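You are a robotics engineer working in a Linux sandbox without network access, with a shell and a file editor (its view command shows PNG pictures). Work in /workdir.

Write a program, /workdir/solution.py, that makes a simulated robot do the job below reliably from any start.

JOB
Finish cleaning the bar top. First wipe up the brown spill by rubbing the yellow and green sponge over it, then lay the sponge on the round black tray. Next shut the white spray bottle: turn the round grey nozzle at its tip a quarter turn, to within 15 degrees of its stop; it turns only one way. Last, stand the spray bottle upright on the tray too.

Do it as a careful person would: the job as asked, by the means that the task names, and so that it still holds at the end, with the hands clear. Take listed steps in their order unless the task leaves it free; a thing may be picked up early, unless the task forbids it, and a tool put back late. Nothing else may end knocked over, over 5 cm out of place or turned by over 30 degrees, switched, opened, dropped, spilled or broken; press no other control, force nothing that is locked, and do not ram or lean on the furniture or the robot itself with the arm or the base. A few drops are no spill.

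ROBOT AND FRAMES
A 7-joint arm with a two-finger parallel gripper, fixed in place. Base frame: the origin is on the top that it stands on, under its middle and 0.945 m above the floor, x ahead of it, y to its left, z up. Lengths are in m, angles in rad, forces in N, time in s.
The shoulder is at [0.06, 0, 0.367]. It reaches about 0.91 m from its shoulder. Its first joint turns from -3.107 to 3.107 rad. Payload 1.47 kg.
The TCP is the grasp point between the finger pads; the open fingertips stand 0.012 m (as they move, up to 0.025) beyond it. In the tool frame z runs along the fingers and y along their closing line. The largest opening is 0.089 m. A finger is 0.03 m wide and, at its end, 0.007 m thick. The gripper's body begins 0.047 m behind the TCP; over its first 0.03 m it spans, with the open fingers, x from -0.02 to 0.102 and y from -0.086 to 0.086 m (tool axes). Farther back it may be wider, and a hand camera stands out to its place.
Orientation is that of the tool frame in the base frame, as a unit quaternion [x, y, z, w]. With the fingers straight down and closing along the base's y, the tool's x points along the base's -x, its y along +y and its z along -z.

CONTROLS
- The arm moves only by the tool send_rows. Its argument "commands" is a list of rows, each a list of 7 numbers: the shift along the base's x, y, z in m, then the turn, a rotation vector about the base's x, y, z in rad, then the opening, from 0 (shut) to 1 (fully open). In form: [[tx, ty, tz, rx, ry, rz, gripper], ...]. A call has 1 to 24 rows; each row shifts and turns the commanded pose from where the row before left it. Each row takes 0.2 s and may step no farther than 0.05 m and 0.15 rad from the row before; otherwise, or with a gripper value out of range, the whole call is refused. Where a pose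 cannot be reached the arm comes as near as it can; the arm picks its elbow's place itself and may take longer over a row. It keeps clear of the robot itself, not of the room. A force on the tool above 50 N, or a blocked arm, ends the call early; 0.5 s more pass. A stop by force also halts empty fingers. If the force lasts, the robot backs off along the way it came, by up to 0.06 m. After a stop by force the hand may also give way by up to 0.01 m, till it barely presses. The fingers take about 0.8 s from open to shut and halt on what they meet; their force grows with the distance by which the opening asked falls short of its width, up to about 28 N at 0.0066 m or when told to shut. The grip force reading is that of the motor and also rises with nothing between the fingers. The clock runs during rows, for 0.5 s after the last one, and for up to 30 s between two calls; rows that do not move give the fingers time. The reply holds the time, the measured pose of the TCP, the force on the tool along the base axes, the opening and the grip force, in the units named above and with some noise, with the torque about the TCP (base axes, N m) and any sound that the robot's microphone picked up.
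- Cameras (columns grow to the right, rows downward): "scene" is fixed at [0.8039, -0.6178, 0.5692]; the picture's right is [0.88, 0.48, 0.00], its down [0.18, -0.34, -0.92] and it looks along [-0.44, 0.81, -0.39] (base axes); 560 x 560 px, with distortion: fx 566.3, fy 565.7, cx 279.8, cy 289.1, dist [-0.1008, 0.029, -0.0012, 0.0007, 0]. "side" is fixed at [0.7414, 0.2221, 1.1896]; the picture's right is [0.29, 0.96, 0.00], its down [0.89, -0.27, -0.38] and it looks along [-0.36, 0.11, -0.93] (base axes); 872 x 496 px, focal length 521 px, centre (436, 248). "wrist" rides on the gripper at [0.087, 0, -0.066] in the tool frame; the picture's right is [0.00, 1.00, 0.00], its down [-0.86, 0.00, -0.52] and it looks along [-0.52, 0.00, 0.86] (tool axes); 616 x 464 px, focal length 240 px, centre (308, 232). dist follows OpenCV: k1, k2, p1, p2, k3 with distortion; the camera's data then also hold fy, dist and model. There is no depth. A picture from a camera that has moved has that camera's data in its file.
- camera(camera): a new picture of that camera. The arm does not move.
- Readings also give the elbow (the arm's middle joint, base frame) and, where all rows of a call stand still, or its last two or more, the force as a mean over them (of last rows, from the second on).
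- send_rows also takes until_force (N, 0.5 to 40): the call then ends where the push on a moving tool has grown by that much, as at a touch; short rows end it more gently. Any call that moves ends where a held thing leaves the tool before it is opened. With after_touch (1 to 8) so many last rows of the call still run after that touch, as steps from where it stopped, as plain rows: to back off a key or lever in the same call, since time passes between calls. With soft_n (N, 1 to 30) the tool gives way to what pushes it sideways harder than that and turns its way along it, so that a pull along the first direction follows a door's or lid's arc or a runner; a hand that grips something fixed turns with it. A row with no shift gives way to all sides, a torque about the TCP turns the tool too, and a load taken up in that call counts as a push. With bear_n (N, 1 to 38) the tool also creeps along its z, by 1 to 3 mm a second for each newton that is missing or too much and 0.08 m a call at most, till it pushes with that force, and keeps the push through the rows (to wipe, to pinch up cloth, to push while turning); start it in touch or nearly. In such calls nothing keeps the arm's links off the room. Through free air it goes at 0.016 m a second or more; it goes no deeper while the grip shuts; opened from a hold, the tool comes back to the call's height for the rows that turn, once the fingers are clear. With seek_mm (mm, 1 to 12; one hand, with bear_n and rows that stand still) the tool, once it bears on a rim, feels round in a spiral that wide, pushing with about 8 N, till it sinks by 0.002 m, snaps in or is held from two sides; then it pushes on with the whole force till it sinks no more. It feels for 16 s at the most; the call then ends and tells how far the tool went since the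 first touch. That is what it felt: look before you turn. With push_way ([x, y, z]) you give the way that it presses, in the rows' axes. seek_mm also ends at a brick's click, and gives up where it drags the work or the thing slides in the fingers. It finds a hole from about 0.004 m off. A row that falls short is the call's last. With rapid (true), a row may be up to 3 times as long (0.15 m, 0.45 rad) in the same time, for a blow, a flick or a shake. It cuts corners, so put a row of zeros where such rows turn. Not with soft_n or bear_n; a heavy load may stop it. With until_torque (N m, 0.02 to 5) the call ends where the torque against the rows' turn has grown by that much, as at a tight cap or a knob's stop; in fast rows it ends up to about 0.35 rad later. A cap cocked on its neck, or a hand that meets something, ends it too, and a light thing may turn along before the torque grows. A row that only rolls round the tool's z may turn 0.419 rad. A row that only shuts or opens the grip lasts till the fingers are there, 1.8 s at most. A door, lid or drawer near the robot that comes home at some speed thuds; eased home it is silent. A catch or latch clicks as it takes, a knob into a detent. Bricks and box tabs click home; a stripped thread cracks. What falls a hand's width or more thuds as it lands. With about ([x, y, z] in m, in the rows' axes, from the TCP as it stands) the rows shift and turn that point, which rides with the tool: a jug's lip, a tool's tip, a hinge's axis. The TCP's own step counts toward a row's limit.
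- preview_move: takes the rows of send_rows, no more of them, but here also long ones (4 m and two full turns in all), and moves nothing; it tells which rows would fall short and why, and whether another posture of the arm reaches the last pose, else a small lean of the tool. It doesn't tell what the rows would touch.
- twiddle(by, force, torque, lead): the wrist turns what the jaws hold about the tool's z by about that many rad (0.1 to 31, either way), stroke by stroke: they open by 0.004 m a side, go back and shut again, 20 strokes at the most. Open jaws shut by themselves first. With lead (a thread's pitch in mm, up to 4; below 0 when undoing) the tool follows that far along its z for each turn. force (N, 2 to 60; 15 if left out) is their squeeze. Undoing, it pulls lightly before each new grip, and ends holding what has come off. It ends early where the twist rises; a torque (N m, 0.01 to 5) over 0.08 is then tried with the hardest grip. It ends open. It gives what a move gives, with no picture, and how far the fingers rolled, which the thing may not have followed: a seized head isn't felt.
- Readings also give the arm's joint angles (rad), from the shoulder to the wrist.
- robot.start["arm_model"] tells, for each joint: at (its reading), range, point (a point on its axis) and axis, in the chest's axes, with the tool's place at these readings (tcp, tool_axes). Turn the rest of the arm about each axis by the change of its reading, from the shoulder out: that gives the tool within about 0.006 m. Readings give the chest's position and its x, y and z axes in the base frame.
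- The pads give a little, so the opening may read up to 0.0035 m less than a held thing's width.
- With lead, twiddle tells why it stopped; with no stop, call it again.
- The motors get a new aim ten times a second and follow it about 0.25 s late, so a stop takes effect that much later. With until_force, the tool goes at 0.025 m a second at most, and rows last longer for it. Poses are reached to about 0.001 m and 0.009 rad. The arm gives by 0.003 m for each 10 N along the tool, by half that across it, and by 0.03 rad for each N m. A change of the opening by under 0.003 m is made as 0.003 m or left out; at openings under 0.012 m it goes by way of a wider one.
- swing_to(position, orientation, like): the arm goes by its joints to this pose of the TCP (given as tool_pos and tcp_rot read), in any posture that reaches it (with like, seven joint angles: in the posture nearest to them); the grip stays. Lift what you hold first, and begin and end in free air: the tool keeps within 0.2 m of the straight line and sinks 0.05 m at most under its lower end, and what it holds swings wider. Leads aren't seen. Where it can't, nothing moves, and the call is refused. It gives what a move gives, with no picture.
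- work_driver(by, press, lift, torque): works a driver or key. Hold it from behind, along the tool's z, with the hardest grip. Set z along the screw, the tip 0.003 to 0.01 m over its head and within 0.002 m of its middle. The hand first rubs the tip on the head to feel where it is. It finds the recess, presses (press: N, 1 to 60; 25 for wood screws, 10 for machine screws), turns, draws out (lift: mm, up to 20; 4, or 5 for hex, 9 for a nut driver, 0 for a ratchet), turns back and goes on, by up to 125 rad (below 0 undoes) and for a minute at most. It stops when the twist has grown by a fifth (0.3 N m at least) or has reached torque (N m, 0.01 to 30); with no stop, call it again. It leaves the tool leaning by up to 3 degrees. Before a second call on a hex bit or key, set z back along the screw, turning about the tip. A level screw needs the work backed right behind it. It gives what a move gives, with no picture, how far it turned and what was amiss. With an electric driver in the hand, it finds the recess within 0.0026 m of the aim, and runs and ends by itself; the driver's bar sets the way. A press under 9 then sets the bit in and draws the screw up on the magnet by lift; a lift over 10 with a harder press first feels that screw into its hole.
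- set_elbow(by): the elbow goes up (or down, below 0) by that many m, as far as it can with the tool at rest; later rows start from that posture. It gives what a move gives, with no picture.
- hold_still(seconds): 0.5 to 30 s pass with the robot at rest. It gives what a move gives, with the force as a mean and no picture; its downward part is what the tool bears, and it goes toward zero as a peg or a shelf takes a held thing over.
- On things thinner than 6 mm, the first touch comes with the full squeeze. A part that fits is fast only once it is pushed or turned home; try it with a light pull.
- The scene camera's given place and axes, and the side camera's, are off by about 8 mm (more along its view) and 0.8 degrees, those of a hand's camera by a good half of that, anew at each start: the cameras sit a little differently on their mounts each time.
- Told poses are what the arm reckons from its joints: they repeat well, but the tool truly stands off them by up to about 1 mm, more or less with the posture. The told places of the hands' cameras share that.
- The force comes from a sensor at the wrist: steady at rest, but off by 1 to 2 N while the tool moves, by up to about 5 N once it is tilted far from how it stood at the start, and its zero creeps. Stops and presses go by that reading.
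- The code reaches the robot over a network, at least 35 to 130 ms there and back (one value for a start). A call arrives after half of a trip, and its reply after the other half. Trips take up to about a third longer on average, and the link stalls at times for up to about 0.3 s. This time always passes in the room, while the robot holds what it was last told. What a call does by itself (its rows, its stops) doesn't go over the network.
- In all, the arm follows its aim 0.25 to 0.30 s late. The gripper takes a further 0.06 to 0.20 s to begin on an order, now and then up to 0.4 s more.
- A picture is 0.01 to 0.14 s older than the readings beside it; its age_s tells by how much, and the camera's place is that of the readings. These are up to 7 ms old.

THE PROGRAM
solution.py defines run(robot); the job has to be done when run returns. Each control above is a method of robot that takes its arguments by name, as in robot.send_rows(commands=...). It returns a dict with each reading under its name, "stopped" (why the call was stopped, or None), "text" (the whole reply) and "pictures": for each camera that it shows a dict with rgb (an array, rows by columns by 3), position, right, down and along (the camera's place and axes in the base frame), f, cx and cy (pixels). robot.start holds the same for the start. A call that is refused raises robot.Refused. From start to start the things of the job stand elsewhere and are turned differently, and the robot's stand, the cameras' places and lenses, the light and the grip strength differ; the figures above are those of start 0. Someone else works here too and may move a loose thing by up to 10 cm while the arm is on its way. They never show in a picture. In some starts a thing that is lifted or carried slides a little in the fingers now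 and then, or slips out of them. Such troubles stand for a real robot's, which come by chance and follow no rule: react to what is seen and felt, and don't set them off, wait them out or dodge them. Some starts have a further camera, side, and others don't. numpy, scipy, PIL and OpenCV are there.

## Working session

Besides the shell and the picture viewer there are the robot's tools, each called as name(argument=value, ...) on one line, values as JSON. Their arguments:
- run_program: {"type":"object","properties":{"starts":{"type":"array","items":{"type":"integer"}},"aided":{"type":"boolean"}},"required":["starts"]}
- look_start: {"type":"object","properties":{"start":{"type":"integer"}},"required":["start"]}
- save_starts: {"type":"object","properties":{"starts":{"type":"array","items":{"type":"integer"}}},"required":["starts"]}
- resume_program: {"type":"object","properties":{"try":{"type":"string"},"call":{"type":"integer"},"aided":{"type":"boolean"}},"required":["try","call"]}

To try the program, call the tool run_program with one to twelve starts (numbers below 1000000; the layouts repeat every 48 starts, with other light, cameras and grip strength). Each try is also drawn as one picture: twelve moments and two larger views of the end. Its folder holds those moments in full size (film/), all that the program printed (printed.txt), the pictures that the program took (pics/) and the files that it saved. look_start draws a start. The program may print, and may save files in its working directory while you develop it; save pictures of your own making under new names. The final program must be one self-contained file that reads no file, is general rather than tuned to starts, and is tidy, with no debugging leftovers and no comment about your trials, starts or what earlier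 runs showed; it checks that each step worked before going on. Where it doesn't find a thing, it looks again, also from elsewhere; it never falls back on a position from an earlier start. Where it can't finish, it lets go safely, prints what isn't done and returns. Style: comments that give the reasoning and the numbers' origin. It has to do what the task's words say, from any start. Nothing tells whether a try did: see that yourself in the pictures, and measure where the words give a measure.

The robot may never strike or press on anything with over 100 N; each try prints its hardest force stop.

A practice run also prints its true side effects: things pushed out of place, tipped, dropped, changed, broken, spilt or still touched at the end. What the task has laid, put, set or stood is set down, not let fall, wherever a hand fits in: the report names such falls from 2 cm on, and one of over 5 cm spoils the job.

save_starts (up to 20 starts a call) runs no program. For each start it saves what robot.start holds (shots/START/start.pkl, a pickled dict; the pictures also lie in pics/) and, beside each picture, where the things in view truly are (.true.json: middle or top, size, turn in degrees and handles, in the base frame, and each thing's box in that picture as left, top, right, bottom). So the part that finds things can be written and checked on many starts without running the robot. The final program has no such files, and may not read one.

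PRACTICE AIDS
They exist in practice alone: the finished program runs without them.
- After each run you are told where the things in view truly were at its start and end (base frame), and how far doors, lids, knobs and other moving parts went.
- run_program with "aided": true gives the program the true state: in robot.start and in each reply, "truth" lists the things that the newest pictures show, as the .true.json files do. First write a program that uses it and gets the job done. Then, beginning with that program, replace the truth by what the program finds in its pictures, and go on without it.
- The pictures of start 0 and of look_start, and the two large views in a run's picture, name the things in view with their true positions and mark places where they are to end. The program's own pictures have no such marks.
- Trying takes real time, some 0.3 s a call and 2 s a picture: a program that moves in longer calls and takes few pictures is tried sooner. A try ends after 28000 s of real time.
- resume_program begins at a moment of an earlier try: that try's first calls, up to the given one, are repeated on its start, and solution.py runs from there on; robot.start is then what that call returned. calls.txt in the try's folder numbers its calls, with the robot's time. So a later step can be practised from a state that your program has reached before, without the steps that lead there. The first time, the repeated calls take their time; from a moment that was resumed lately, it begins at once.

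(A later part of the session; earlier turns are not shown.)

```bash
cd /workdir/dev; cat p20_room.py; cat p10*.py
```

```text
# ---------------------------------------------------------------- the things

# Sizes of the job's things, measured from rectified close views.
SPONGE = np.array([0.09, 0.06, 0.032])
SCOURER = 0.007                  # thickness of its green layer
# How it is turned from lying flat, green side up, in each way that it can rest.
SPONGE_RESTS = {"flat": np.eye(3), "flipped": turn(EX, np.pi), "side": turn(EX, np.pi / 2),
                "end": turn(EY, np.pi / 2) @ turn(EX, np.pi / 2)}
TRAY_RADIUS, TRAY_RIM, TRAY_FLOOR = 0.175, 0.024, 0.004
TRAY_FLAT = 0.15                 # radius of the level part
# The bottle's frame: origin on the bar under the neck, x from nozzle to tail.
NOZZLE_Z, NOZZLE_RADIUS = 0.2585, 0.012
NOZZLE_TIP, NOZZLE_ROOT = -0.0565, -0.0425
NECK_Z, NECK_WIDTH, COLLAR_Z = 0.193, 0.031, 0.218
BOTTLE_WEIGHT, BOTTLE_SWING = 8.1, 0.12     # N; from the grip down to its centre of mass
BOTTLE_BOXES = np.array([        # body, shoulder, neck, head, trigger and tail
    [(-.054, -.029, 0), (.054, .029, .115)], [(-.036, -.024, 0), (.036, .024, .15)],
    [(-.02, -.018, 0), (.02, .018, .228)], [(-.058, -.012, .236), (.04, .012, .271)],
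    [(-.047, -.007, .2), (.04, .007, .24)]])
BOTTLE_BALLS = np.array([(x, 0, z, .031) for x in (-.024, .024) for z in (.031, .07, .11)]
                        + [(-.038, 0, .25, .022), (.02, 0, .25, .022)])
# The robot's own stand: the plate it is bolted to, and the camera pole on it.
PLATE = np.array([(-0.135, -0.135, 0.0), (0.15, 0.22, 0.102)])
POLE, POLE_RADIUS, COLUMN_RADIUS = np.array([-0.1, 0.17]), 0.04, 0.06
TALLEST = 0.36                   # nothing on the bar is taller than a spirit bottle


class Thing(NamedTuple):
    """Something that rests on the bar or the tray."""
    place: np.ndarray            # middle of its underside
    yaw: float = 0.0
    rest: str = "flat"           # for the sponge: which face it lies on

    def to_base(self, points):
        return self.place + np.asarray(points) @ turn(EZ, self.yaw).T

    def to_own(self, points):
        return (points - self.place) @ turn(EZ, self.yaw)


def sponge_size(rest):
    return abs(SPONGE_RESTS[rest]) @ SPONGE


def level_distance(a, b):
    return np.linalg.norm((np.asarray(a) - b)[..., :2], axis=-1)


def box_distance(points, low, high):
    out = np.maximum(low - points, points - high)
    return np.linalg.norm(np.maximum(out, 0), axis=-1) + np.minimum(out.max(-1), 0)


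# ---------------------------------------------------------------- planning

N_LINK = sum(len(balls) for balls in LINK_BALLS.values())
N_UPPER = len(LINK_BALLS[2]) + len(LINK_BALLS[3])
N_BODY = N_LINK + len(BODY_BALLS)
# The hand's place is known to a millimetre or two, the elbow's only to about
# 0.02 m, so the hand's clearance counts for that much more.
HAND_BONUS = 0.02
ROOMY = 0.055                    # more clearance than this earns nothing
TIGHT = 0.022                    # less than this rules a plan out
MIN_SLACK = 0.16                 # nearer a limit, rows start to shift the elbow


class Trouble(Exception):
    """A step did not work; it may be tried again after a new look."""


class Stage(NamedTuple):
    """The state of the hand at one pose of a plan."""
    gap: float
    held: np.ndarray = np.zeros((0, 4))   # balls round a held thing, tool frame
    touch: str = ""                       # "bar" or "bottle": what fingers may touch
    carrying_bottle: bool = False


class Plan(NamedTuple):
    index: int                   # which of the candidate paths
    posture: np.ndarray          # at its first pose
    clearance: float


class Room:
    """What the arm must keep clear of, and plans that do so."""

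    GRID_LOW, GRID_STEP = np.array([-0.3, -1.05, 0.0]), 0.01
    GRID_SHAPE = (146, 211, 46)

    def __init__(self, arm):
        self.arm = arm
        self.clutter = None      # grid of distances, once the bar has been surveyed
        self.bottle = self.sponge = self.tray = None
        self.shunned = np.zeros((0, 7))     # postures that the arm could not get into
        self.random = np.random.default_rng(0)

    def clutter_distance(self, points):
        if self.clutter is None:
            return np.hypot(np.maximum(points[..., 2] - TALLEST, 0),
                            np.maximum(0.25 - level_distance(points, self.arm.shoulder), 0))
        cells = np.moveaxis((points - self.GRID_LOW) / self.GRID_STEP, -1, 0)
        above = np.maximum(cells[2] - self.GRID_SHAPE[2] + 1, 0) * self.GRID_STEP
        return ndimage.map_coordinates(self.clutter, cells, order=1, mode="nearest") + above

    def fixed_distance(self, points):
        """Distance to everything but the bar top, the bottle and the arm."""
        d = np.minimum(self.clutter_distance(points), box_distance(points, *PLATE))
        d = np.minimum(d, np.linalg.norm(points[..., :2] - POLE, axis=-1) - POLE_RADIUS)
        if self.tray is not None:
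            off_rim = abs(level_distance(points, self.tray.place) - TRAY_RADIUS + 0.008) - 0.008
            d = np.minimum(d, np.hypot(np.maximum(off_rim, 0),
                                       np.maximum(points[..., 2] - TRAY_RIM, 0)))
        return d

    def bottle_distance(self, points):
        own = self.bottle.to_own(points)
        return np.min([box_distance(own, *box) for box in BOTTLE_BOXES], 0)

    def sponge_distance(self, points):
        size = sponge_size(self.sponge.rest)
        return box_distance(self.sponge.to_own(points), size * [-0.5, -0.5, 0], size * [0.5, 0.5, 1])

    def clearance(self, q, stage):
        """The least clearance of arm, hand and load, for each posture."""
        centre, radius = self.arm.balls(q, np.vstack([hand_balls(stage.gap), stage.held]))
        d = self.fixed_distance(centre)
        upto = N_BODY if stage.touch == "bar" or stage.carrying_bottle else None
        d[..., :upto] = np.minimum(d[..., :upto], centre[..., :upto, 2])
        if self.bottle is not None and not stage.carrying_bottle:
            upto = N_BODY if stage.touch == "bottle" else None
            d[..., :upto] = np.minimum(d[..., :upto], self.bottle_distance(centre[..., :upto, :]))
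        if self.sponge is not None and not stage.touch and not len(stage.held):
            d = np.minimum(d, self.sponge_distance(centre))
        outer = centre[..., N_UPPER:, :]
        column = np.hypot(level_distance(outer, self.arm.shoulder),
                          np.maximum(outer[..., 2] - self.arm.shoulder[2], 0)) - COLUMN_RADIUS
        d[..., N_UPPER:] = np.minimum(d[..., N_UPPER:], column)
        d[..., N_LINK:] += HAND_BONUS
        # The upper arm against the wrist and all beyond it.
        first = N_LINK - len(LINK_BALLS[6])
        apart = np.linalg.norm(centre[..., first:, None, :] - centre[..., None, :N_UPPER, :], axis=-1)
        d[..., first:] = np.minimum(d[..., first:], (apart - radius[:N_UPPER]).min(-1))
        return (d - radius).min(-1)

    def plan(self, paths, stages, now, costs=0.0, start=None):
        """The best of several tool paths (lists of poses, one per stage) and
        the posture to begin it in, or None. Each is followed from many
        postures, or from `start` alone. Clearance counts most, then room in the
        joints, then nearness to the posture `now`; `costs` are in metres."""
        pos = np.array([[p for p, _ in path] for path in paths])
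        rot = np.array([[r for _, r in path] for path in paths])
        costs = costs + np.zeros(len(paths))
        least_slack, least_clear = (MIN_SLACK, TIGHT) if start is None else (MIN_SLACK / 2, TIGHT / 2)
        best, most = None, -np.inf
        for some in np.array_split(np.argsort(costs), len(paths) // 20 + 1):    # to keep the arrays small
            if start is None:
                first, index = self.arm.postures(pos[some, 0], rot[some, 0])
                index = some[index]
            else:
                first, index = np.tile(start, (len(some), 1)), some
            q, slack, clear = first, self.arm.slack(first), np.full(len(first), ROOMY)
            for k, stage in enumerate(stages):
                q, miss = self.arm.step(q, pos[index, k], rot[index, k])
                slack = np.minimum(slack, np.where(miss < 0.001, self.arm.slack(q), 0))
                clear = np.minimum(clear, self.clearance(q, stage))
                shunned = (abs(first[:, None] - self.shunned).max(-1) < 0.6).sum(1)
                merit = (clear + 0.04 * np.minimum(slack, 0.45) - costs[index]
                         - 0.003 * np.linalg.norm(first - now, axis=1) - 0.05 * shunned)
                # Merit can only fall along a path, so what is behind already is dropped.
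                kept = (slack > least_slack) & (clear > least_clear) & (merit > most)
                first, index, q, slack, clear, merit = (v[kept] for v in (first, index, q, slack, clear, merit))
                if not len(q):
                    break
            else:
                k = merit.argmax()
                best, most = Plan(index[k], first[k], clear[k]), merit[k]
        return best

    def route(self, start, goal, stage):
        """Postures between which the joints can move linearly in free air
        (two random trees, grown till they meet, then pulled straight)."""
        ends = np.array([start, goal])
        at_ends = self.clearance(ends, stage) - 0.004
        end_slack = min(0.08, self.arm.slack(ends).min() - 0.01)

        def last_free(a, b):
            """The share of the way from a to b that is free."""
            share = np.linspace(0, 1, int(abs(a - b).max() / 0.04) + 2)
            q = a + share[:, None] * (b - a)
            # Ask for 0.045 m, and for less only next to an end that has less.
            from_ends = np.linalg.norm(q[:, None] - ends, axis=-1)
            need = np.minimum(0.045, (at_ends + 0.025 * from_ends).min(1))
            bad = (self.clearance(q, stage) < need) | (self.arm.slack(q) < end_slack)
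            return share[max(bad.argmax() - 2, 0)] if bad.any() else 1.0

        trees = [[[start]], [[goal]]]            # each node is its way from the root
        way = [start, goal] if last_free(start, goal) == 1 else None
        for k in range(1500):
            if way:
                break
            aim = (start + self.random.random() * (goal - start)
                   + self.random.normal(size=7) * min(0.3 + k / 60, 1.5))
            aim = np.clip(aim, self.arm.low + 0.1, self.arm.high - 0.1)
            reached = []
            for tree in (trees[k % 2], trees[1 - k % 2]):
                node = min(tree, key=lambda n: np.abs(n[-1] - aim).sum())
                share = last_free(node[-1], aim)
                if share == 0:
                    break
                aim = node[-1] + share * (aim - node[-1])
                tree.append(node + [aim])
                reached.append(tree[-1])
            if len(reached) == 2 and share == 1:
                way = reached[k % 2] + reached[1 - k % 2][-2::-1]
        if not way:
            raise Trouble("no free way for the arm")
        for _ in range(60):
            if len(way) == 2:
                break
            i, j = sorted(self.random.choice(len(way) - 1, 2, replace=False))
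            a, b = (way[n] + self.random.choice([0, 0.5, 1]) * (way[n + 1] - way[n]) for n in (i, j))
            if last_free(a, b) == 1:
                way = way[:i + 1] + [a, b] + way[j + 1:]
                way = [q for n, q in enumerate(way) if n == 0 or abs(q - way[n - 1]).max() > 1e-9]
        kept = [0]
        while kept[-1] < len(way) - 1:
            kept.append(next(j for j in range(len(way) - 1, kept[-1], -1)
                             if j == kept[-1] + 1 or last_free(way[kept[-1]], way[j]) == 1))
        return [way[j] for j in kept[1:]]


# ---------------------------------------------------------------- geometry

EX, EY, EZ = np.eye(3)
LEVEL = EX + EY                  # a factor that drops the height


def unit(v):
    v = np.asarray(v, float)
    return v / np.linalg.norm(v, axis=-1, keepdims=True)


def heading(angle):
    """Level unit vector at this angle from the base's x."""
    angle = np.asarray(angle, float)
    return np.stack([np.cos(angle), np.sin(angle), 0 * angle], -1)


def turn(axis, angle):
    """Rotation matrices about one axis, for one angle or an array of them."""
    x, y, z = unit(axis)
    k = np.array([[0, -z, y], [z, 0, -x], [-y, x, 0]])
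    angle = np.asarray(angle, float)[..., None, None]
    return np.eye(3) + np.sin(angle) * k + (1 - np.cos(angle)) * (k @ k)


def tool_frame(along, closing):
    """Tool orientation from the fingers' direction and their closing line."""
    z = unit(along)
    y = unit(closing - z * (z @ closing))
    return np.column_stack([np.cross(y, z), y, z])


def apply(rot, v):
    return (rot @ np.asarray(v)[..., None])[..., 0]


def transposed(rot):
    return np.swapaxes(rot, -1, -2)


def wrap(angle, period=2 * np.pi):
    return (angle + period / 2) % period - period / 2


# ---------------------------------------------------------------- the arm

# robot.start["arm_model"] turned back to all readings zero: the arm then points
# straight up and its joints turn about z, y, z, y, z, y, z.
UPPER_ARM = np.array([0.0525, 0, 0.293])     # shoulder to elbow
FOREARM = np.array([-0.0775, 0, 0.3425])     # elbow to wrist
WRIST_TO_TCP = np.array([-0.076, 0, 0.2467])
TOOL_AT_ZERO = np.diag([-1.0, -1.0, 1.0])
STRETCHED = 0.40                             # joint 4 with the elbow straight

# Balls (x, y, z, radius) round each link's outline as the fixed cameras see it,
# from the shoulder (links 2, 3), the elbow (4) or the wrist (5, 6).
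LINK_BALLS = {
    2: [(0, .075, 0, .058), (0, .075, .06, .056), (0, .075, .115, .056), (0, 0, .115, .052)],
    3: [(0, 0, .17, .052), (0, 0, .225, .052), (.02, .015, .27, .056), (.0525, .025, .293, .056)],
    4: [(0, -.075, 0, .056), (0, -.025, 0, .054), (-.04, -.075, .042, .054),
        (-.0775, -.07, .085, .052), (-.0775, -.015, .09, .054), (-.0775, 0, .14, .05)],
    5: [(0, 0, -.16, .05), (0, -.025, -.115, .048), (0, -.05, -.075, .046),
        (0, -.058, -.04, .044), (0, -.052, 0, .048)],
    6: [(0, .02, 0, .052), (-.04, .012, 0, .052), (-.076, 0, 0, .05), (-.076, 0, .045, .047),
        (-.076, 0, .09, .044)],
}
# The gripper's body and its camera, in the tool frame.
BODY_BALLS = [(0, .018, -.115, .04), (0, -.018, -.115, .04), (0, .025, -.078, .03),
              (0, -.025, -.078, .03), (.05, 0, -.105, .022),
              (.087, .008, -.076, .024), (.087, -.008, -.076, .024)]
MAX_GAP = 0.089
FINGER_WIDTH = 0.03


def fingertip(gap):
    """How far the tips stand beyond the TCP: each finger rides on a 0.055 m
    link, which gives the stated 0.012 m when open and 0.025 m near shut."""
    return np.sqrt(0.055 ** 2 - (0.0355 - (MAX_GAP - gap) / 2) ** 2) - 0.030


def hand_balls(gap):
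    """Balls round the hand, in the tool frame, at this opening."""
    tip = fingertip(gap)
    balls = list(BODY_BALLS)
    for side in (-1, 1):
        balls += [(x, side * (gap / 2 + .004), tip - back, .007)
                  for x in (-.009, .009) for back in (.006, .02, .034)]
        balls += [(0, side * (gap / 2 + .014), tip - .048, .018),
                  (0, side * (gap / 2 + .024), tip - .066, .02),
                  (0, side * (gap / 4 + .04), -.08, .02)]
    return np.array(balls)


class Arm:
    """Kinematics, for whole arrays of postures at once."""

    def __init__(self, start):
        self.shoulder = np.array(start["chest position"]) + start["arm_model"]["point"][1]
        self.low, self.high = np.array(start["arm_model"]["range"]).T

    def links(self, q):
        """Each link's orientation, a point on each joint's axis, and the TCP."""
        rots = [turn(EZ, q[..., 0])]
        for i in range(1, 7):
            rots.append(rots[-1] @ turn(EY if i % 2 else EZ, q[..., i]))
        shoulder = self.shoulder + 0 * q[..., :3]
        elbow = shoulder + rots[2] @ UPPER_ARM
        wrist = elbow + rots[3] @ FOREARM
        tcp = wrist + rots[5] @ WRIST_TO_TCP
        return rots, [shoulder, shoulder, shoulder, elbow, wrist, wrist, tcp]

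    def pose(self, q):
        rots, points = self.links(np.asarray(q, float))
        return points[6], rots[6] @ TOOL_AT_ZERO

    def balls(self, q, hand):
        """Centres and radii of all balls: the links' first, then those of `hand`."""
        rots, points = self.links(q)
        parts = [(rots[k - 1], points[k - 1], np.array(b)) for k, b in LINK_BALLS.items()]
        parts.append((rots[6] @ TOOL_AT_ZERO, points[6], hand))
        centres = [p[..., None, :] + b[:, :3] @ transposed(r) for r, p, b in parts]
        return np.concatenate(centres, -2), np.concatenate([b[:, 3] for _, _, b in parts])

    def slack(self, q):
        """Angle left to the nearest joint limit or to the straight elbow."""
        return np.minimum(np.minimum(q - self.low, self.high - q).min(-1), q[..., 3] - STRETCHED)

    def postures(self, pos, rot, count=48):
        """Postures for each of the poses, and the index of the pose of each.
        Joint 7 is sampled. It fixes the wrist, whose distance fixes joint 4;
        the elbow then swings round till axes 5 and 6 are square."""
        pos, rot = np.reshape(pos, (-1, 3)), np.reshape(rot, (-1, 3, 3))
        index = np.repeat(np.arange(len(pos)), count)
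        q7 = np.tile(np.linspace(self.low[6], self.high[6], count + 2)[1:-1], len(pos))
        r6 = rot[index] @ TOOL_AT_ZERO @ turn(EZ, -q7)
        reach = pos[index] - r6 @ WRIST_TO_TCP - self.shoulder
        a, b = np.linalg.norm(UPPER_ARM), np.linalg.norm(FOREARM)
        cosine = ((reach ** 2).sum(1) - a * a - b * b) / (2 * a * b)
        index, q7, r6, reach, cosine = (v[abs(cosine) < 1] for v in (index, q7, r6, reach, cosine))
        q4 = STRETCHED + np.arccos(cosine)
        bend = turn(EY, q4)
        own = unit(UPPER_ARM + bend @ FOREARM)
        own_up = np.cross(own, EY)
        line, axis5, axis6 = unit(reach), bend[:, :, 2], r6[:, :, 1]
        lean = (axis6 * line).sum(1)
        across = unit(axis6 - lean[:, None] * line)
        swing = -(axis5 * own).sum(1) * lean / ((axis5 * own_up).sum(1) * np.sqrt(1 - lean ** 2))
        found = []
        for side in (-1, 1):
            rest = side * np.sqrt(np.maximum(0, 1 - swing ** 2))
            up = swing[:, None] * across + rest[:, None] * np.cross(line, across)
            r3 = (np.stack([line, np.cross(up, line), up], -1)
                  @ np.stack([own, EY + 0 * own, own_up], -2))
            m = transposed(r3 @ bend) @ r6
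            q5, q6 = np.arctan2(-m[:, 0, 1], m[:, 1, 1]), np.arctan2(-m[:, 2, 0], m[:, 2, 2])
            for s in (-1, 1):
                found.append(np.column_stack([
                    np.arctan2(s * r3[:, 1, 2], s * r3[:, 0, 2]),
                    s * np.arccos(np.clip(r3[:, 2, 2], -1, 1)),
                    np.arctan2(s * r3[:, 2, 1], -s * r3[:, 2, 0]), q4, q5, q6, q7]))
        q, index = np.concatenate(found), np.tile(index, 4)
        good = np.tile(abs(swing) < 1, 4) & (self.slack(q) > 0)
        return q[good], index[good]

    def step(self, q, pos, rot, rounds=3):
        """Go on to a nearby pose with the least joint motion, as rows do.
        Gives the new postures and how far each falls short."""
        for last in [False] * rounds + [True]:
            rots, points = self.links(q)
            m = rot @ transposed(rots[6] @ TOOL_AT_ZERO)
            spin = np.stack([m[..., 2, 1] - m[..., 1, 2], m[..., 0, 2] - m[..., 2, 0],
                             m[..., 1, 0] - m[..., 0, 1]], -1) / 2
            miss = np.concatenate([pos - points[6], 0.3 * spin], -1)
            if last:
                return q, np.linalg.norm(miss, axis=-1)
            axes = np.stack([r[..., 1 if i % 2 else 2] for i, r in enumerate(rots)], -2)
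            levers = points[6][..., None, :] - np.stack(points, -2)
            jac = np.concatenate([np.cross(axes, levers), 0.3 * axes], -1)
            gram = transposed(jac) @ jac + 2e-5 * np.eye(6)
            q = q + np.clip((jac @ np.linalg.solve(gram, miss[..., None]))[..., 0], -0.4, 0.4)
```

```bash
cd /workdir/dev; cat p50_job.py
```

```text
# ---------------------------------------------------------------- grips and ways

CAMERA_PLACE = np.array([0.087, 0, -0.066])
# Things are best seen 12 degrees above the picture's middle, clear of the fingers.
SIGHT_LINE = np.array([-0.33, 0, 0.944])
CARRY = TRAY_RIM + 0.018         # loads ride just above the tray's rim
CARRY_POSES = 9
SPONGE_TURNS = np.radians(np.arange(-200, 201, 25))   # by which it may turn on its way
SPONGE_GRIP = 0.039              # squashes the 0.06 m sponge with about 7 N
SPONGE_BALLS = np.array([(x, y, 0.016, 0.018) for x in (-.03, 0, .03) for y in (-.015, .015)])
PRESS_GAP = 0.025                # both fingertips fit on the sponge
NOZZLE_GAP = 0.042               # 0.009 m to spare on each side
# Where they hold the neck, the fingers' backs are level with the trigger's tip and
# would hook it if opened. So they come and go lower down, by these steps of opening
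# and depth, which follow the shoulder as it widens from the 0.031 m neck.
NECK_STEPS = ((0.039, 0.005), (0.046, 0.011), (0.058, 0.014))
NECK_GAP, NECK_DUCK = NECK_STEPS[-1]
MOST_SLIDE = 0.03                # of the bottle in the fingers, till its head is on them


def camera_poses(target, distances, elevations, azimuths):
    """Tool poses that aim the camera at a point, and the azimuth of each."""
    poses, sides = [], []
    for distance, elevation, azimuth in product(distances, np.radians(elevations), azimuths):
        out = np.cos(elevation) * heading(azimuth) + np.sin(elevation) * EZ
        level = tool_frame(-out, heading(azimuth + np.pi / 2))
        for roll in np.radians(np.arange(0, 360, 60)):
            rot = level @ turn(EZ, roll) @ tool_frame(SIGHT_LINE, EY).T
            poses.append((target + distance * out - rot @ CAMERA_PLACE, rot))
            sides.append(azimuth)
    return poses, np.array(sides)


def sameness(sides, taken):
    """A cost for looking again from within 70 degrees of a side already taken."""
    return sum(0.04 * np.maximum(0, 1.2 - abs(wrap(sides - side))) for side in taken)


def holding(thing, grip):
    """The tool's pose, for a grip given in the thing's own frame."""
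    return thing.to_base(grip[0]), turn(EZ, thing.yaw) @ grip[1]


def carry_places(start, goal, bow=0.0):
    """A level way from above one place to above another, bowed to one side."""
    way = (goal.place - start.place) * LEVEL
    aside = bow * np.cross(EZ, way) / (np.linalg.norm(way) + 0.01)
    return [Thing(start.place * LEVEL + CARRY * EZ + share * way + np.sin(np.pi * share) * aside,
                  start.yaw + share * (goal.yaw - start.yaw))
            for share in np.linspace(0, 1, CARRY_POSES)]


def lowest_corner(rot, gap):
    """From the TCP to the middle between the fingertips' lowest corners."""
    side = -np.sign(np.round(rot[2, 0], 6)) * FINGER_WIDTH / 2
    return rot @ np.array([side, 0, fingertip(gap)])


def sponge_grips():
    """Grips across the sponge's width, leaning up to 30 degrees along it, with their
    costs. The tips stay 0.009 m above its underside: it squashes 0.005 m in wiping."""
    for lean, flip in product(np.radians([0, 15, -15, 30, -30]), (1, -1)):
        rot = tool_frame(np.sin(lean) * EX - np.cos(lean) * EZ, flip * EY)
        pads = -(fingertip(SPONGE_GRIP) - 0.011) * rot[:, 2]
        height = 0.009 - lowest_corner(rot, SPONGE_GRIP)[2]
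        yield (pads * LEVEL + height * EZ, rot), 0.012 * abs(lean)


def wipe_track(spill, yaw):
    """Zigzag of sponge places over the spill's points. It moves broadside on,
    in lanes a third of its length apart, and its middle reaches the spill's ends."""
    frame = Thing(spill.mean(0), yaw)
    own = frame.to_own(spill)
    low, high = own.min(0), own.max(0)
    middle = (low + high) / 2
    half = max((high[0] - low[0]) / 2 - 0.024, 0.004)
    stroke = max((high[1] - low[1]) / 2, 0.025)
    lanes = np.linspace(-half, half, int(np.ceil(2 * half / 0.032)) + 1)
    return [Thing(frame.to_base(middle + [lane, end * (-1) ** k * stroke, 0]), yaw)
            for k, lane in enumerate(lanes) for end in (-1, 1)]


def nozzle_grip(slant, roll, flip):
    """Pads on the nozzle's sides, in the bottle's frame. Slant 0 comes from the
    front, 90 degrees square to the axis; the whole is rolled about the axis. The
    fingers' leading corner stays 0.003 m short of the head."""
    along = np.cos(slant) * EX - np.sin(slant) * EZ
    across = np.sin(slant) * EX + np.cos(slant) * EZ
    past_axis = 0.009 * np.cos(2 * slant) if slant else FINGER_WIDTH / 2
    corner = np.array([NOZZLE_ROOT - 0.003, 0, past_axis])
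    tcp = corner - FINGER_WIDTH / 2 * across - fingertip(2 * NOZZLE_RADIUS) * along
    return NOZZLE_Z * EZ + turn(EX, roll) @ tcp, turn(EX, roll) @ tool_frame(along, flip * EY)


def neck_grips():
    """Nearly level grips on the neck, with their costs. Should the bottle slide, it
    stays between the fingers up to its head. The more they dip, the more askew it
    hangs; and beyond 75 degrees from the tail, one of them comes near the trigger."""
    for side, dip in product(np.radians(np.arange(-120, 121, 15)), np.radians([0, 6, 12, 20])):
        along = -np.cos(dip) * heading(side) - np.sin(dip) * EZ
        rot = tool_frame(along, heading(side + np.pi / 2))
        by_trigger = max(0, abs(side) - np.radians(75))
        if by_trigger * dip < 0.2:
            yield (NECK_Z * EZ - 0.011 * along, rot), 0.15 * dip ** 2 + 0.025 * by_trigger ** 2


# ---------------------------------------------------------------- the job

# A picture with nothing usable in it can leave the arithmetic with empty arrays.
SETBACKS = (Trouble, ValueError, IndexError, cv2.error)


class Job:
    """Each step begins with a free hand, or with the sponge in it, and raises
    Trouble where its own checks fail."""

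    TRIES = 5

    def __init__(self, robot):
        self.arm = Arm(robot.start)
        self.room = Room(self.arm)
        self.hand = Hand(robot, self.arm, self.room)
        self.offsets = cycle((0, 0.25, -0.25, 0.12, -0.12))   # no two sweeps alike
        self.views = []          # the pictures that the map is made from
        self.spill = None        # points all over it, as first seen
        self.wet = None          # those still to be wiped
        self.holds, self.grip = "", None     # what is held, and how, in its own frame
        self.unloaded = 0.0      # the load that the hand reads without the bottle
        self.untwisted = None    # the twist that it reads with the bottle hanging straight
        self.nozzle = 90         # degrees that it has still to turn
        self.least_match = 0.5   # of a picture that shows the bottle in its place
        self.alarm = None        # the pose and match when one last did not

    def attempt(self, step):
        """Run a step. After trouble: let go, look at things anew, and try again."""
        for again in range(self.TRIES):
            try:
                if again and self.room.clutter is not None:
                    self.map_room()
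                step()
                return True
            except SETBACKS as trouble:
                print(f"{step.__name__}: {trouble}")
                with suppress(*SETBACKS):
                    self.let_go()
        return False

    def plan(self, paths, stages, costs=0.0, from_here=False):
        now = self.hand.posture
        return self.room.plan(paths, stages, now, np.array(costs), now if from_here else None)

    # ------------------------------------------------------------ looking

    def look_from(self, poses, costs):
        """Take a picture from the best of these poses; gives it and the index."""
        plan = self.plan([[pose] for pose in poses], [Stage(self.hand.gap)], costs)
        if plan is None:
            raise Trouble("no place to look from")
        self.hand.travel(plan.posture)
        return self.hand.picture(), plan.index

    def overview(self, place, count=2):
        """Pictures of a place's surroundings from high up, from different sides."""
        azimuths = (np.arange(8) + self.room.random.random()) * np.pi / 4
        poses, sides = camera_poses(place * LEVEL + 0.12 * EZ, (0.4, 0.5), (50, 70), azimuths)
        views, taken = [], []
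        for _ in range(count):
            view, index = self.look_from(poses, sameness(sides, taken))
            views.append(view)
            taken.append(sides[index])
        return views

    def sweep(self):
        """Pictures of all that lies within reach, from about 0.65 m up: out along
        an inner arc and back along an outer one. The hand is rolled and leant
        differently for each, which the camera's calibration needs."""
        hand, offset = self.hand, next(self.offsets)
        if self.room.clutter is None and hand.pose[0][2] < 0.52:
            hand.move([shifted(hand.pose, (0.52 - hand.pose[0][2]) * EZ)], speed=0.15)
        way = 1 if hand.posture[0] > 0 else -1
        inner = [(way * (turned + offset), -0.55, 0, 1.9, -0.3 * roll, 1.7, roll) for turned, roll
                 in zip((1.0, 0.5, 0, -0.5, -1.0), way * np.array([-1.5, 0, 1.5, 0, -1.5]))]
        outer = [(way * (turned + offset), 0.35, 0, 1.05, -0.25 * roll, 1.5, roll) for turned, roll
                 in zip((-0.95, -0.5, 0, 0.5, 0.95), way * np.array([0, -1.0, 0, 1.0, 0]))]
        views = []
        for posture in inner + outer:
            hand.travel(np.array(posture, float))
            views.append(hand.picture())
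        return views

    def survey(self):
        """Calibrate the camera, find the four things and map the rest."""
        room = self.room
        self.hand.grip(MAX_GAP)
        self.views.clear()
        self.views = views = self.sweep()
        if not self.hand.mount.calibrate(views):
            raise Trouble("the camera could not be calibrated")
        room.tray = find_tray(views) or room.tray
        room.bottle = find_bottle(views) or room.bottle
        room.sponge = find_sponge(views, room.tray) or room.sponge
        if self.spill is None:
            self.spill = self.wet = find_spill(views)
        things = dict(tray=room.tray, bottle=room.bottle, sponge=room.sponge, spill=self.spill)
        missing = [name for name, thing in things.items() if thing is None]
        if missing:
            raise Trouble("not found: " + ", ".join(missing))
        self.map_room()

    def map_room(self):
        """Look round the two things that are to be gripped, and map the clutter."""
        room = self.room
        by_bottle = self.overview(room.bottle.place)
        room.bottle = find_bottle(by_bottle, room.bottle) or room.bottle
        by_sponge = self.overview(room.sponge.place)
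        room.sponge = find_sponge(by_sponge, room.tray) or room.sponge
        self.views = self.views[:14] + by_bottle + by_sponge      # the first survey's all stay
        room.clutter = map_clutter(self.views, room, self.spill)

    def relocate(self, find, last, name):
        """Look for a thing round its last place, then everywhere."""
        for look in (lambda: self.overview(last.place), lambda: self.overview(last.place, 3), self.sweep):
            thing = find(look())
            if thing is not None:
                return thing
        raise Trouble(f"the {name} is not to be seen")

    def see_sponge(self, views=None):
        """Update the sponge, by default from where the hand is; tells whether
        that shows it lying as thought, as nearly as a grip needs."""
        room, before = self.room, self.room.sponge
        find = partial(find_sponge, tray=room.tray)
        seen = find(views or [self.hand.picture()])
        if seen is None:
            room.sponge = self.relocate(find, before, "sponge")
            return False
        turned = wrap(seen.yaw - before.yaw, np.pi)
        room.sponge = seen._replace(yaw=before.yaw + turned)
        return (level_distance(seen.place, before.place) < 0.012 and abs(turned) < 0.2
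                and sponge_size(seen.rest)[2] == sponge_size(before.rest)[2])

    def see_tray(self):
        """Update the tray, and the sponge on it, from above; gives the pictures."""
        room = self.room
        views = self.overview(room.tray.place)
        room.tray = find_tray(views, room.tray) or self.relocate(find_tray, room.tray, "tray")
        self.see_sponge(views)
        return views

    def on_tray(self, thing):
        """Whether the sponge or the bottle, 0.11 m long at most, is within the rim."""
        return (level_distance(thing.place, self.room.tray.place) < TRAY_RADIUS - 0.065
                and thing.rest in ("flat", "flipped"))

    # ------------------------------------------------------------ holding and letting go

    def held_thing(self):
        """Where the held thing is now, going by the grip."""
        pos, rot = self.hand.pose
        own = rot @ self.grip[1].T
        yaw = np.arctan2(own[1, 0] - own[0, 1], own[0, 0] + own[1, 1])
        return Thing(pos - turn(EZ, yaw) @ self.grip[0], yaw)

    def resting(self, thing):
        """The thing as it would rest on the bar or the tray below it."""
        inside = level_distance(thing.place, self.room.tray.place) < TRAY_RADIUS
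        return thing._replace(place=thing.place * LEVEL + inside * TRAY_FLOOR * EZ)

    def lower(self, touch):
        """Lower the held thing till what is under it bears on it with this force.
        It may have slid in the fingers, so the whole way is felt for."""
        hand, here = self.hand, self.held_thing()
        lowest = shifted(hand.pose, self.resting(here).place - here.place - 0.005 * EZ)
        hanging = hand.load()
        for _ in range(3):
            # The reading is noisy in motion, so a stop is confirmed at rest.
            stopped = hand.follow([lowest], speed=0.012, until_force=touch)
            if not stopped or hanging - hand.load() > 0.4 * touch:
                return

    def let_go(self):
        """Set down what is held, if anything, and draw the hand back from it."""
        hand, room = self.hand, self.room
        if not self.holds:
            return
        out = (self.held_thing().place - room.tray.place) * LEVEL
        off_rim = np.linalg.norm(out) - TRAY_RADIUS
        held = self.has_sponge() if self.holds == "sponge" else hand.gap > 0.01
        if held and abs(off_rim) < 0.07:
            hand.follow([shifted(hand.pose, (np.copysign(0.07, off_rim) - off_rim) * unit(out))],
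                        until_force=5)
        if held:
            # The bottle weighs 8 N: most of that, so that it stands flat.
            self.lower(2.5 if self.holds == "sponge" else 5.5)
        thing, holds, self.holds = self.resting(self.held_thing()), self.holds, ""
        if holds == "sponge":
            room.sponge = thing
            hand.grip(SPONGE[1] + 0.018)
            hand.move([shifted(hand.pose, 0.07 * EZ)])
        else:
            room.bottle = thing
            hand.move([backed_off(self.leave_neck() if held else hand.pose, 0.07)], speed=0.05)

    def leave_neck(self):
        """Open by steps while sinking between trigger and shoulder, and begin to withdraw;
< truncated lines 306-513 >
...en > 0.85:
                break
        else:
            print("After three rubbings the bar could not be seen to be quite clean.")
        self.wet = np.zeros((0, 3))

    def look_past_sponge(self):
        """Pictures of the spill's place with the sponge held low, from two places,
        since a lamp's glare can hide brown from one."""
        hand, middle, views = self.hand, self.spill.mean(0), []
        rot = hand.pose[1]
        sight = rot @ np.array([-0.18, 0, 0.984])    # 21 degrees above the picture's middle
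        options = list(product((0.2, 0.25), (0.06, 0.03, 0)))
        for side in (-1, 1, 0):
            poses = [(middle + sight * height / sight[2] + side * aside * rot[:, 1] - rot @ CAMERA_PLACE, rot)
                     for height, aside in options]
            paths = [[between(hand.pose, pose, share) for share in (1 / 3, 2 / 3, 1)] for pose in poses]
            plan = len(views) < 2 and self.plan(paths, [self.sponge_stage()] * 3,
                                                [0.2 * (h - a) for h, a in options], from_here=True)
            if plan:
                hand.move([poses[plan.index]])
                self.check_sponge()
                views.append(hand.picture())
        return views or [hand.picture()]

    def lay_sponge(self):
        hand, room = self.hand, self.room
        if not self.holds:
            self.take_sponge()
        for _ in range(3):
            yaw = self.held_thing().yaw
            options = list(product(self.sponge_places(), np.radians([0, 40, -40, 80, -80])))
            goal = self.carry_sponge([[Thing(place, yaw + turned)] for (place, _), turned in options],
                                     [cost + 0.003 * abs(turned) for (_, cost), turned in options])
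            room.tray = find_tray([hand.picture()], room.tray) or room.tray
            if level_distance(goal.place, room.tray.place) < TRAY_FLAT - 0.055:
                break
        self.check_sponge()
        self.let_go()
        self.see_sponge()
        if not self.on_tray(room.sponge):
            raise Trouble("the sponge does not lie on the tray")

    # ------------------------------------------------------------ the bottle

    def study_bottle(self, taken):
        """Fix the bottle's pose from two close views, best a little ahead of its
        sides, where nozzle and trigger show; gives them. `taken` gathers their sides."""
        room, views = self.room, []
        self.hand.grip(NOZZLE_GAP)
        for _ in range(7):
            bottle = room.bottle
            poses, sides = camera_poses(bottle.to_base([-0.025, 0, 0.24]), (0.19, 0.23), (30, 50),
                                        bottle.yaw + np.radians(np.arange(40, 321, 20)))
            off_best = abs(abs(wrap(sides - bottle.yaw)) - np.radians(105))
            # Kept above it, the hand cannot run into a bottle that has been moved.
            low = np.array([pos[2] < NOZZLE_Z + 0.045 for pos, _ in poses])
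            view, index = self.look_from(poses, 0.006 * off_best + 0.01 * low + sameness(sides, taken))
            taken.append(sides[index])
            views.append(view)
            found = find_bottle(views, bottle)
            if found is None or min(bottle_match([v], as_seen(v, found)) for v in views) < 0.5:
                # It has been moved meanwhile, or one of the views is poor.
                found = find_bottle([view], bottle)
                views = [view] if found else []
            room.bottle = found or self.relocate(partial(find_bottle, guess=bottle), bottle, "bottle")
            if len(views) == 2:
                break
        else:
            raise Trouble("the bottle's pose is unclear")
        if self.alarm and level_distance(*(b.to_base([NOZZLE_TIP, 0, 0]) for b in (self.alarm[0], found))) < 0.003:
            # It had not moved: from there, its edges merely show less well.
            self.least_match = self.alarm[1] - 0.05
        self.alarm = None
        return views

    def bottle_in_place(self):
        """Whether a picture from here shows the bottle where it is thought to be."""
        view, bottle = self.hand.picture(), self.room.bottle
        match = bottle_match([view], as_seen(view, bottle))
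        if match < self.least_match:
            self.alarm = bottle, match
            self.room.bottle = find_bottle([view], bottle) or bottle
        return match >= self.least_match

    def read_nozzle(self):
        """Look at the bottle, and at the nozzle's labels once it has been turned.
        They read true to 5 degrees; the fingers' own roll is the better measure,
        unless two pairs of views show that the nozzle has not followed it."""
        taken = []
        views = self.study_bottle(taken)
        if self.nozzle == 90:
            return
        scores = 0.4 * np.exp(-((np.arange(91) - self.nozzle) / 10) ** 2)
        scores += nozzle_scores(views, self.room.bottle)
        if abs(scores.argmax() - self.nozzle) > 8:
            scores += nozzle_scores(self.study_bottle(taken), self.room.bottle)
        # Labels that show clearly score about 1.5 a pair, burnt-out ones next to nothing.
        if abs(scores.argmax() - self.nozzle) > 8 and scores.max() > 0.5:
            self.nozzle = scores.argmax()

    def shut_nozzle(self):
        """Turn the nozzle till its OFF label is on top."""
        for _ in range(8):
            self.read_nozzle()
            if self.nozzle < 6:
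                return
            # Where the arm cannot swing through it all, it takes a second grip.
            if not any(self.turn_nozzle(np.radians(self.nozzle) / strokes) for strokes in (1, 2, 3)):
                raise Trouble("the nozzle is out of reach")
        raise Trouble("the nozzle does not follow the fingers")

    def turn_nozzle(self, angle):
        """One stroke, anticlockwise as seen from the front, which is the way from
        the OFF label to the top. False if the arm cannot make it."""
        hand, bottle, paths, costs = self.hand, self.room.bottle, [], []
        # The closing line never goes past upright, to keep off the trigger.
        firsts = np.linspace(angle - np.pi / 2, np.pi / 2, int((np.pi - angle) / 0.25) + 1)
        for slant, first, flip in product(np.radians([90, 68, 45, 22, 0]), firsts, (1, -1)):
            arc = [holding(bottle, nozzle_grip(slant, roll, flip)) for roll in np.linspace(first, first - angle, 9)]
            paths.append([backed_off(arc[0], 0.05)] + arc + [backed_off(arc[-1], 0.05)])
            costs.append(0.008 * abs(np.sin(2 * slant)) + 0.004 * abs(first - angle / 2) + 0.003 * (flip < 0))
        plan = self.plan(paths, [Stage(NOZZLE_GAP, touch="bottle")] * 11, costs)
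        if plan is None:
            return False
        ready, *arc, _ = paths[plan.index]
        hand.grip(NOZZLE_GAP)
        hand.travel(plan.posture)
        hand.move([ready])
        if not self.bottle_in_place() or hand.follow([arc[0]], speed=0.04) or not self.bottle_in_place():
            hand.move([ready], speed=0.05)
            hand.retrace()
            return True
        hand.follow([arc[0]])
        hand.grip(0)
        if abs(hand.gap - 2 * NOZZLE_RADIUS) < 0.004:
            # At the stop the twist would begin to tip the bottle.
            hand.follow(arc[1:], spin=0.3, origin=arc[0], until_torque=0.3)
            self.nozzle -= np.degrees(np.linalg.norm(pose_change(arc[0], hand.pose)[1]))
        hand.grip(NOZZLE_GAP)
        hand.move([backed_off(hand.pose, 0.05)], speed=0.05)
        return True

    def bottle_ways(self):
        """Ways for the bottle to places on the tray's level part, opposite the sponge,
        with their costs. A way is bowed where the straight one passes too near a thing."""
        room, tray = self.room, self.room.tray.place + TRAY_FLOOR * EZ
        away = np.arctan2(*(tray - room.sponge.place)[1::-1])

        def tightness(way):
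            """By how much each place falls short of 0.025 m of clearance."""
            centres = np.array([place.to_base(BOTTLE_BALLS[:, :3]) for place in way])
            free = np.min([room.clutter_distance(centres), room.sponge_distance(centres),
                           box_distance(centres, *PLATE)], 0)
            return np.maximum(0, 0.025 - (free - BOTTLE_BALLS[:, 3]).min(1))

        for (radius, side), turned in product(((0.06, 0), (0.08, 0.7), (0.08, -0.7), (0.09, 0)),
                                              np.radians([0, 40, -40, 80, -80, 120, -120])):
            goal = Thing(tray + radius * heading(away + side), room.bottle.yaw + turned)
            ways = [carry_places(room.bottle, goal, bow) + [goal] for bow in (0, 0.06, -0.06, 0.12, -0.12)]
            way = min(ways, key=lambda way: round(tightness(way)[1:].max(), 2))
            first, *later = tightness(way)
            if max(later) < max(0.02, first):
                yield way, (max(later) + 0.003 * abs(turned) + 0.03 * radius
                            + 0.03 * level_distance(goal.place, room.bottle.place))

    def stand_bottle(self):
        """Carry the bottle by its neck, level and low, and set it on the tray."""
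        hand, room = self.hand, self.room
        self.see_tray()
        if not self.on_tray(room.sponge):
            self.lay_sponge()
        self.study_bottle([])
        paths, costs, grips = [], [], []
        for (way, way_cost), (grip, grip_cost) in product(self.bottle_ways(), neck_grips()):
            *carry, last = [holding(place, grip) for place in way]
            first, last = (shifted(pose, -NECK_DUCK * EZ) for pose in (holding(room.bottle, grip), last))
            paths.append([backed_off(first, 0.07), first, *carry, last, backed_off(last, 0.07)])
            costs.append(way_cost + grip_cost)
            grips.append(grip)
        stages = ([Stage(NECK_GAP, touch="bottle")] * 2 + [Stage(NECK_WIDTH, carrying_bottle=True)] * CARRY_POSES
                  + [Stage(NECK_GAP, carrying_bottle=True)] * 2)
        plan = paths and self.plan(paths, stages, costs)
        if not plan:
            raise Trouble("no way to carry the bottle to the tray")
        ready, low, *carry = paths[plan.index][:-2]
        hand.grip(NECK_GAP)
        hand.travel(plan.posture)
        hand.move([ready])
        if not self.bottle_in_place():
            hand.retrace()
            raise Trouble("the bottle is not where it was")
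        self.unloaded, self.untwisted = hand.load(), hand.torque
        if not hand.follow([low], speed=0.04):
            for gap, duck in NECK_STEPS[-2::-1]:
                hand.follow([shifted(low, (NECK_DUCK - duck) * EZ)], speed=0.03)
                hand.grip(gap)
            hand.grip(0)         # the pads ride up the shoulder as they take the weight
        if not -0.004 < hand.gap - NECK_WIDTH < 0.009:
            hand.grip(NECK_GAP)
            hand.move([low, ready], speed=0.04)
            hand.retrace()
            raise Trouble("the fingers missed the bottle's neck")
        self.holds, self.grip = "bottle", grips[plan.index]
        self.carry_bottle(carry)
        self.let_go()

    def carry_bottle(self, poses):
        """Go in short legs, so that a bottle that slips is not dragged along. By
        the tray's rim, the hand rises by as much as the bottle has slid down."""
        hand, slid = self.hand, 0.0
        for leg, pose in enumerate(poses):
            if leg and abs(level_distance(pose[0], self.room.tray.place) - TRAY_RADIUS) < 0.08:
                before, slid = slid, self.slide()
                if slid > before:
                    hand.move([shifted(hand.pose, (slid - before) * EZ)], speed=0.06)
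            gap = hand.gap
            hand.move([shifted(pose, slid * EZ)], speed=0.06, spin=0.3)
            if not self.bottle_hangs(gap):
                hand.rest(1.0)           # for a steadier reading
                if not self.bottle_hangs(gap):
                    hand.move([shifted(hand.pose, (MOST_SLIDE - slid) * EZ)], speed=0.06)
                    self.right_bottle()
                    raise Trouble("the bottle has slipped in the fingers")
            # The sensor's error wanders with the posture, so it is taken anew at each leg.
            self.untwisted = self.twist()

    def bottle_hangs(self, gap):
        """Whether its weight is on the hand, and the fingers are no wider than they
        were: on the collar, or with the bottle askew, they gain about 0.004 m."""
        return -self.hand.force[2] - self.unloaded > BOTTLE_WEIGHT / 2 and self.hand.gap < gap + 0.002

    def slide(self):
        """How far the held bottle has slid down, going by the outline of its head."""
        view, here = self.hand.picture(), self.held_thing()
        return max(np.linspace(0, MOST_SLIDE, 11), key=lambda by: bottle_match(
            [view], as_seen(view, here._replace(place=here.place - by * EZ))))

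    def twist(self):
        """The torque on the tool, less that of the bottle if it hung straight."""
        pos, rot = self.hand.pose
        return self.hand.torque - np.cross(self.held_thing().place - pos, -BOTTLE_WEIGHT * EZ) @ rot

    def right_bottle(self):
        """Turn the hand till the bottle's weight is under its neck: set down askew,
        it would fall over. Under 0.05 rad, a lean cannot be told from the reading's noise."""
        hand = self.hand
        for _ in range(3):
            hand.rest(1.0)
            lean = hand.pose[1] @ (self.twist() - self.untwisted) * LEVEL / (BOTTLE_WEIGHT * BOTTLE_SWING)
            if np.linalg.norm(lean) < 0.05:
                break
            righting = Rotation.from_rotvec(np.clip(lean, -0.2, 0.2)).as_matrix()
            hand.follow([(hand.pose[0], righting @ hand.pose[1])], spin=0.15)

    def inspect(self):
        """With the hand well away, see that both things are on the tray; else put that right."""
        room = self.room
        for _ in range(3):
            find = partial(find_bottle, guess=room.bottle)
            room.bottle = self.resting(find(self.see_tray()) or self.relocate(find, room.bottle, "upright bottle"))
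            if not self.on_tray(room.sponge):
                self.lay_sponge()
            elif not self.on_tray(room.bottle):
                self.stand_bottle()
            else:
                return
        raise Trouble("the things do not stay on the tray")


def run(robot):
    job = Job(robot)
    steps = [(job.survey, "finding the things"), (job.wipe, "wiping up the spill"),
             (job.lay_sponge, "laying the sponge on the tray"), (job.shut_nozzle, "shutting the nozzle"),
             (job.stand_bottle, "standing the bottle on the tray"),
             (job.inspect, "making sure that sponge and bottle are on the tray")]
    for k, (step, _) in enumerate(steps):
        if not job.attempt(step):
            print("Not done:", "; ".join(name for _, name in steps[k:]))
            return
    print("The spill is wiped up, the nozzle is shut, and sponge and bottle are on the tray.")
```

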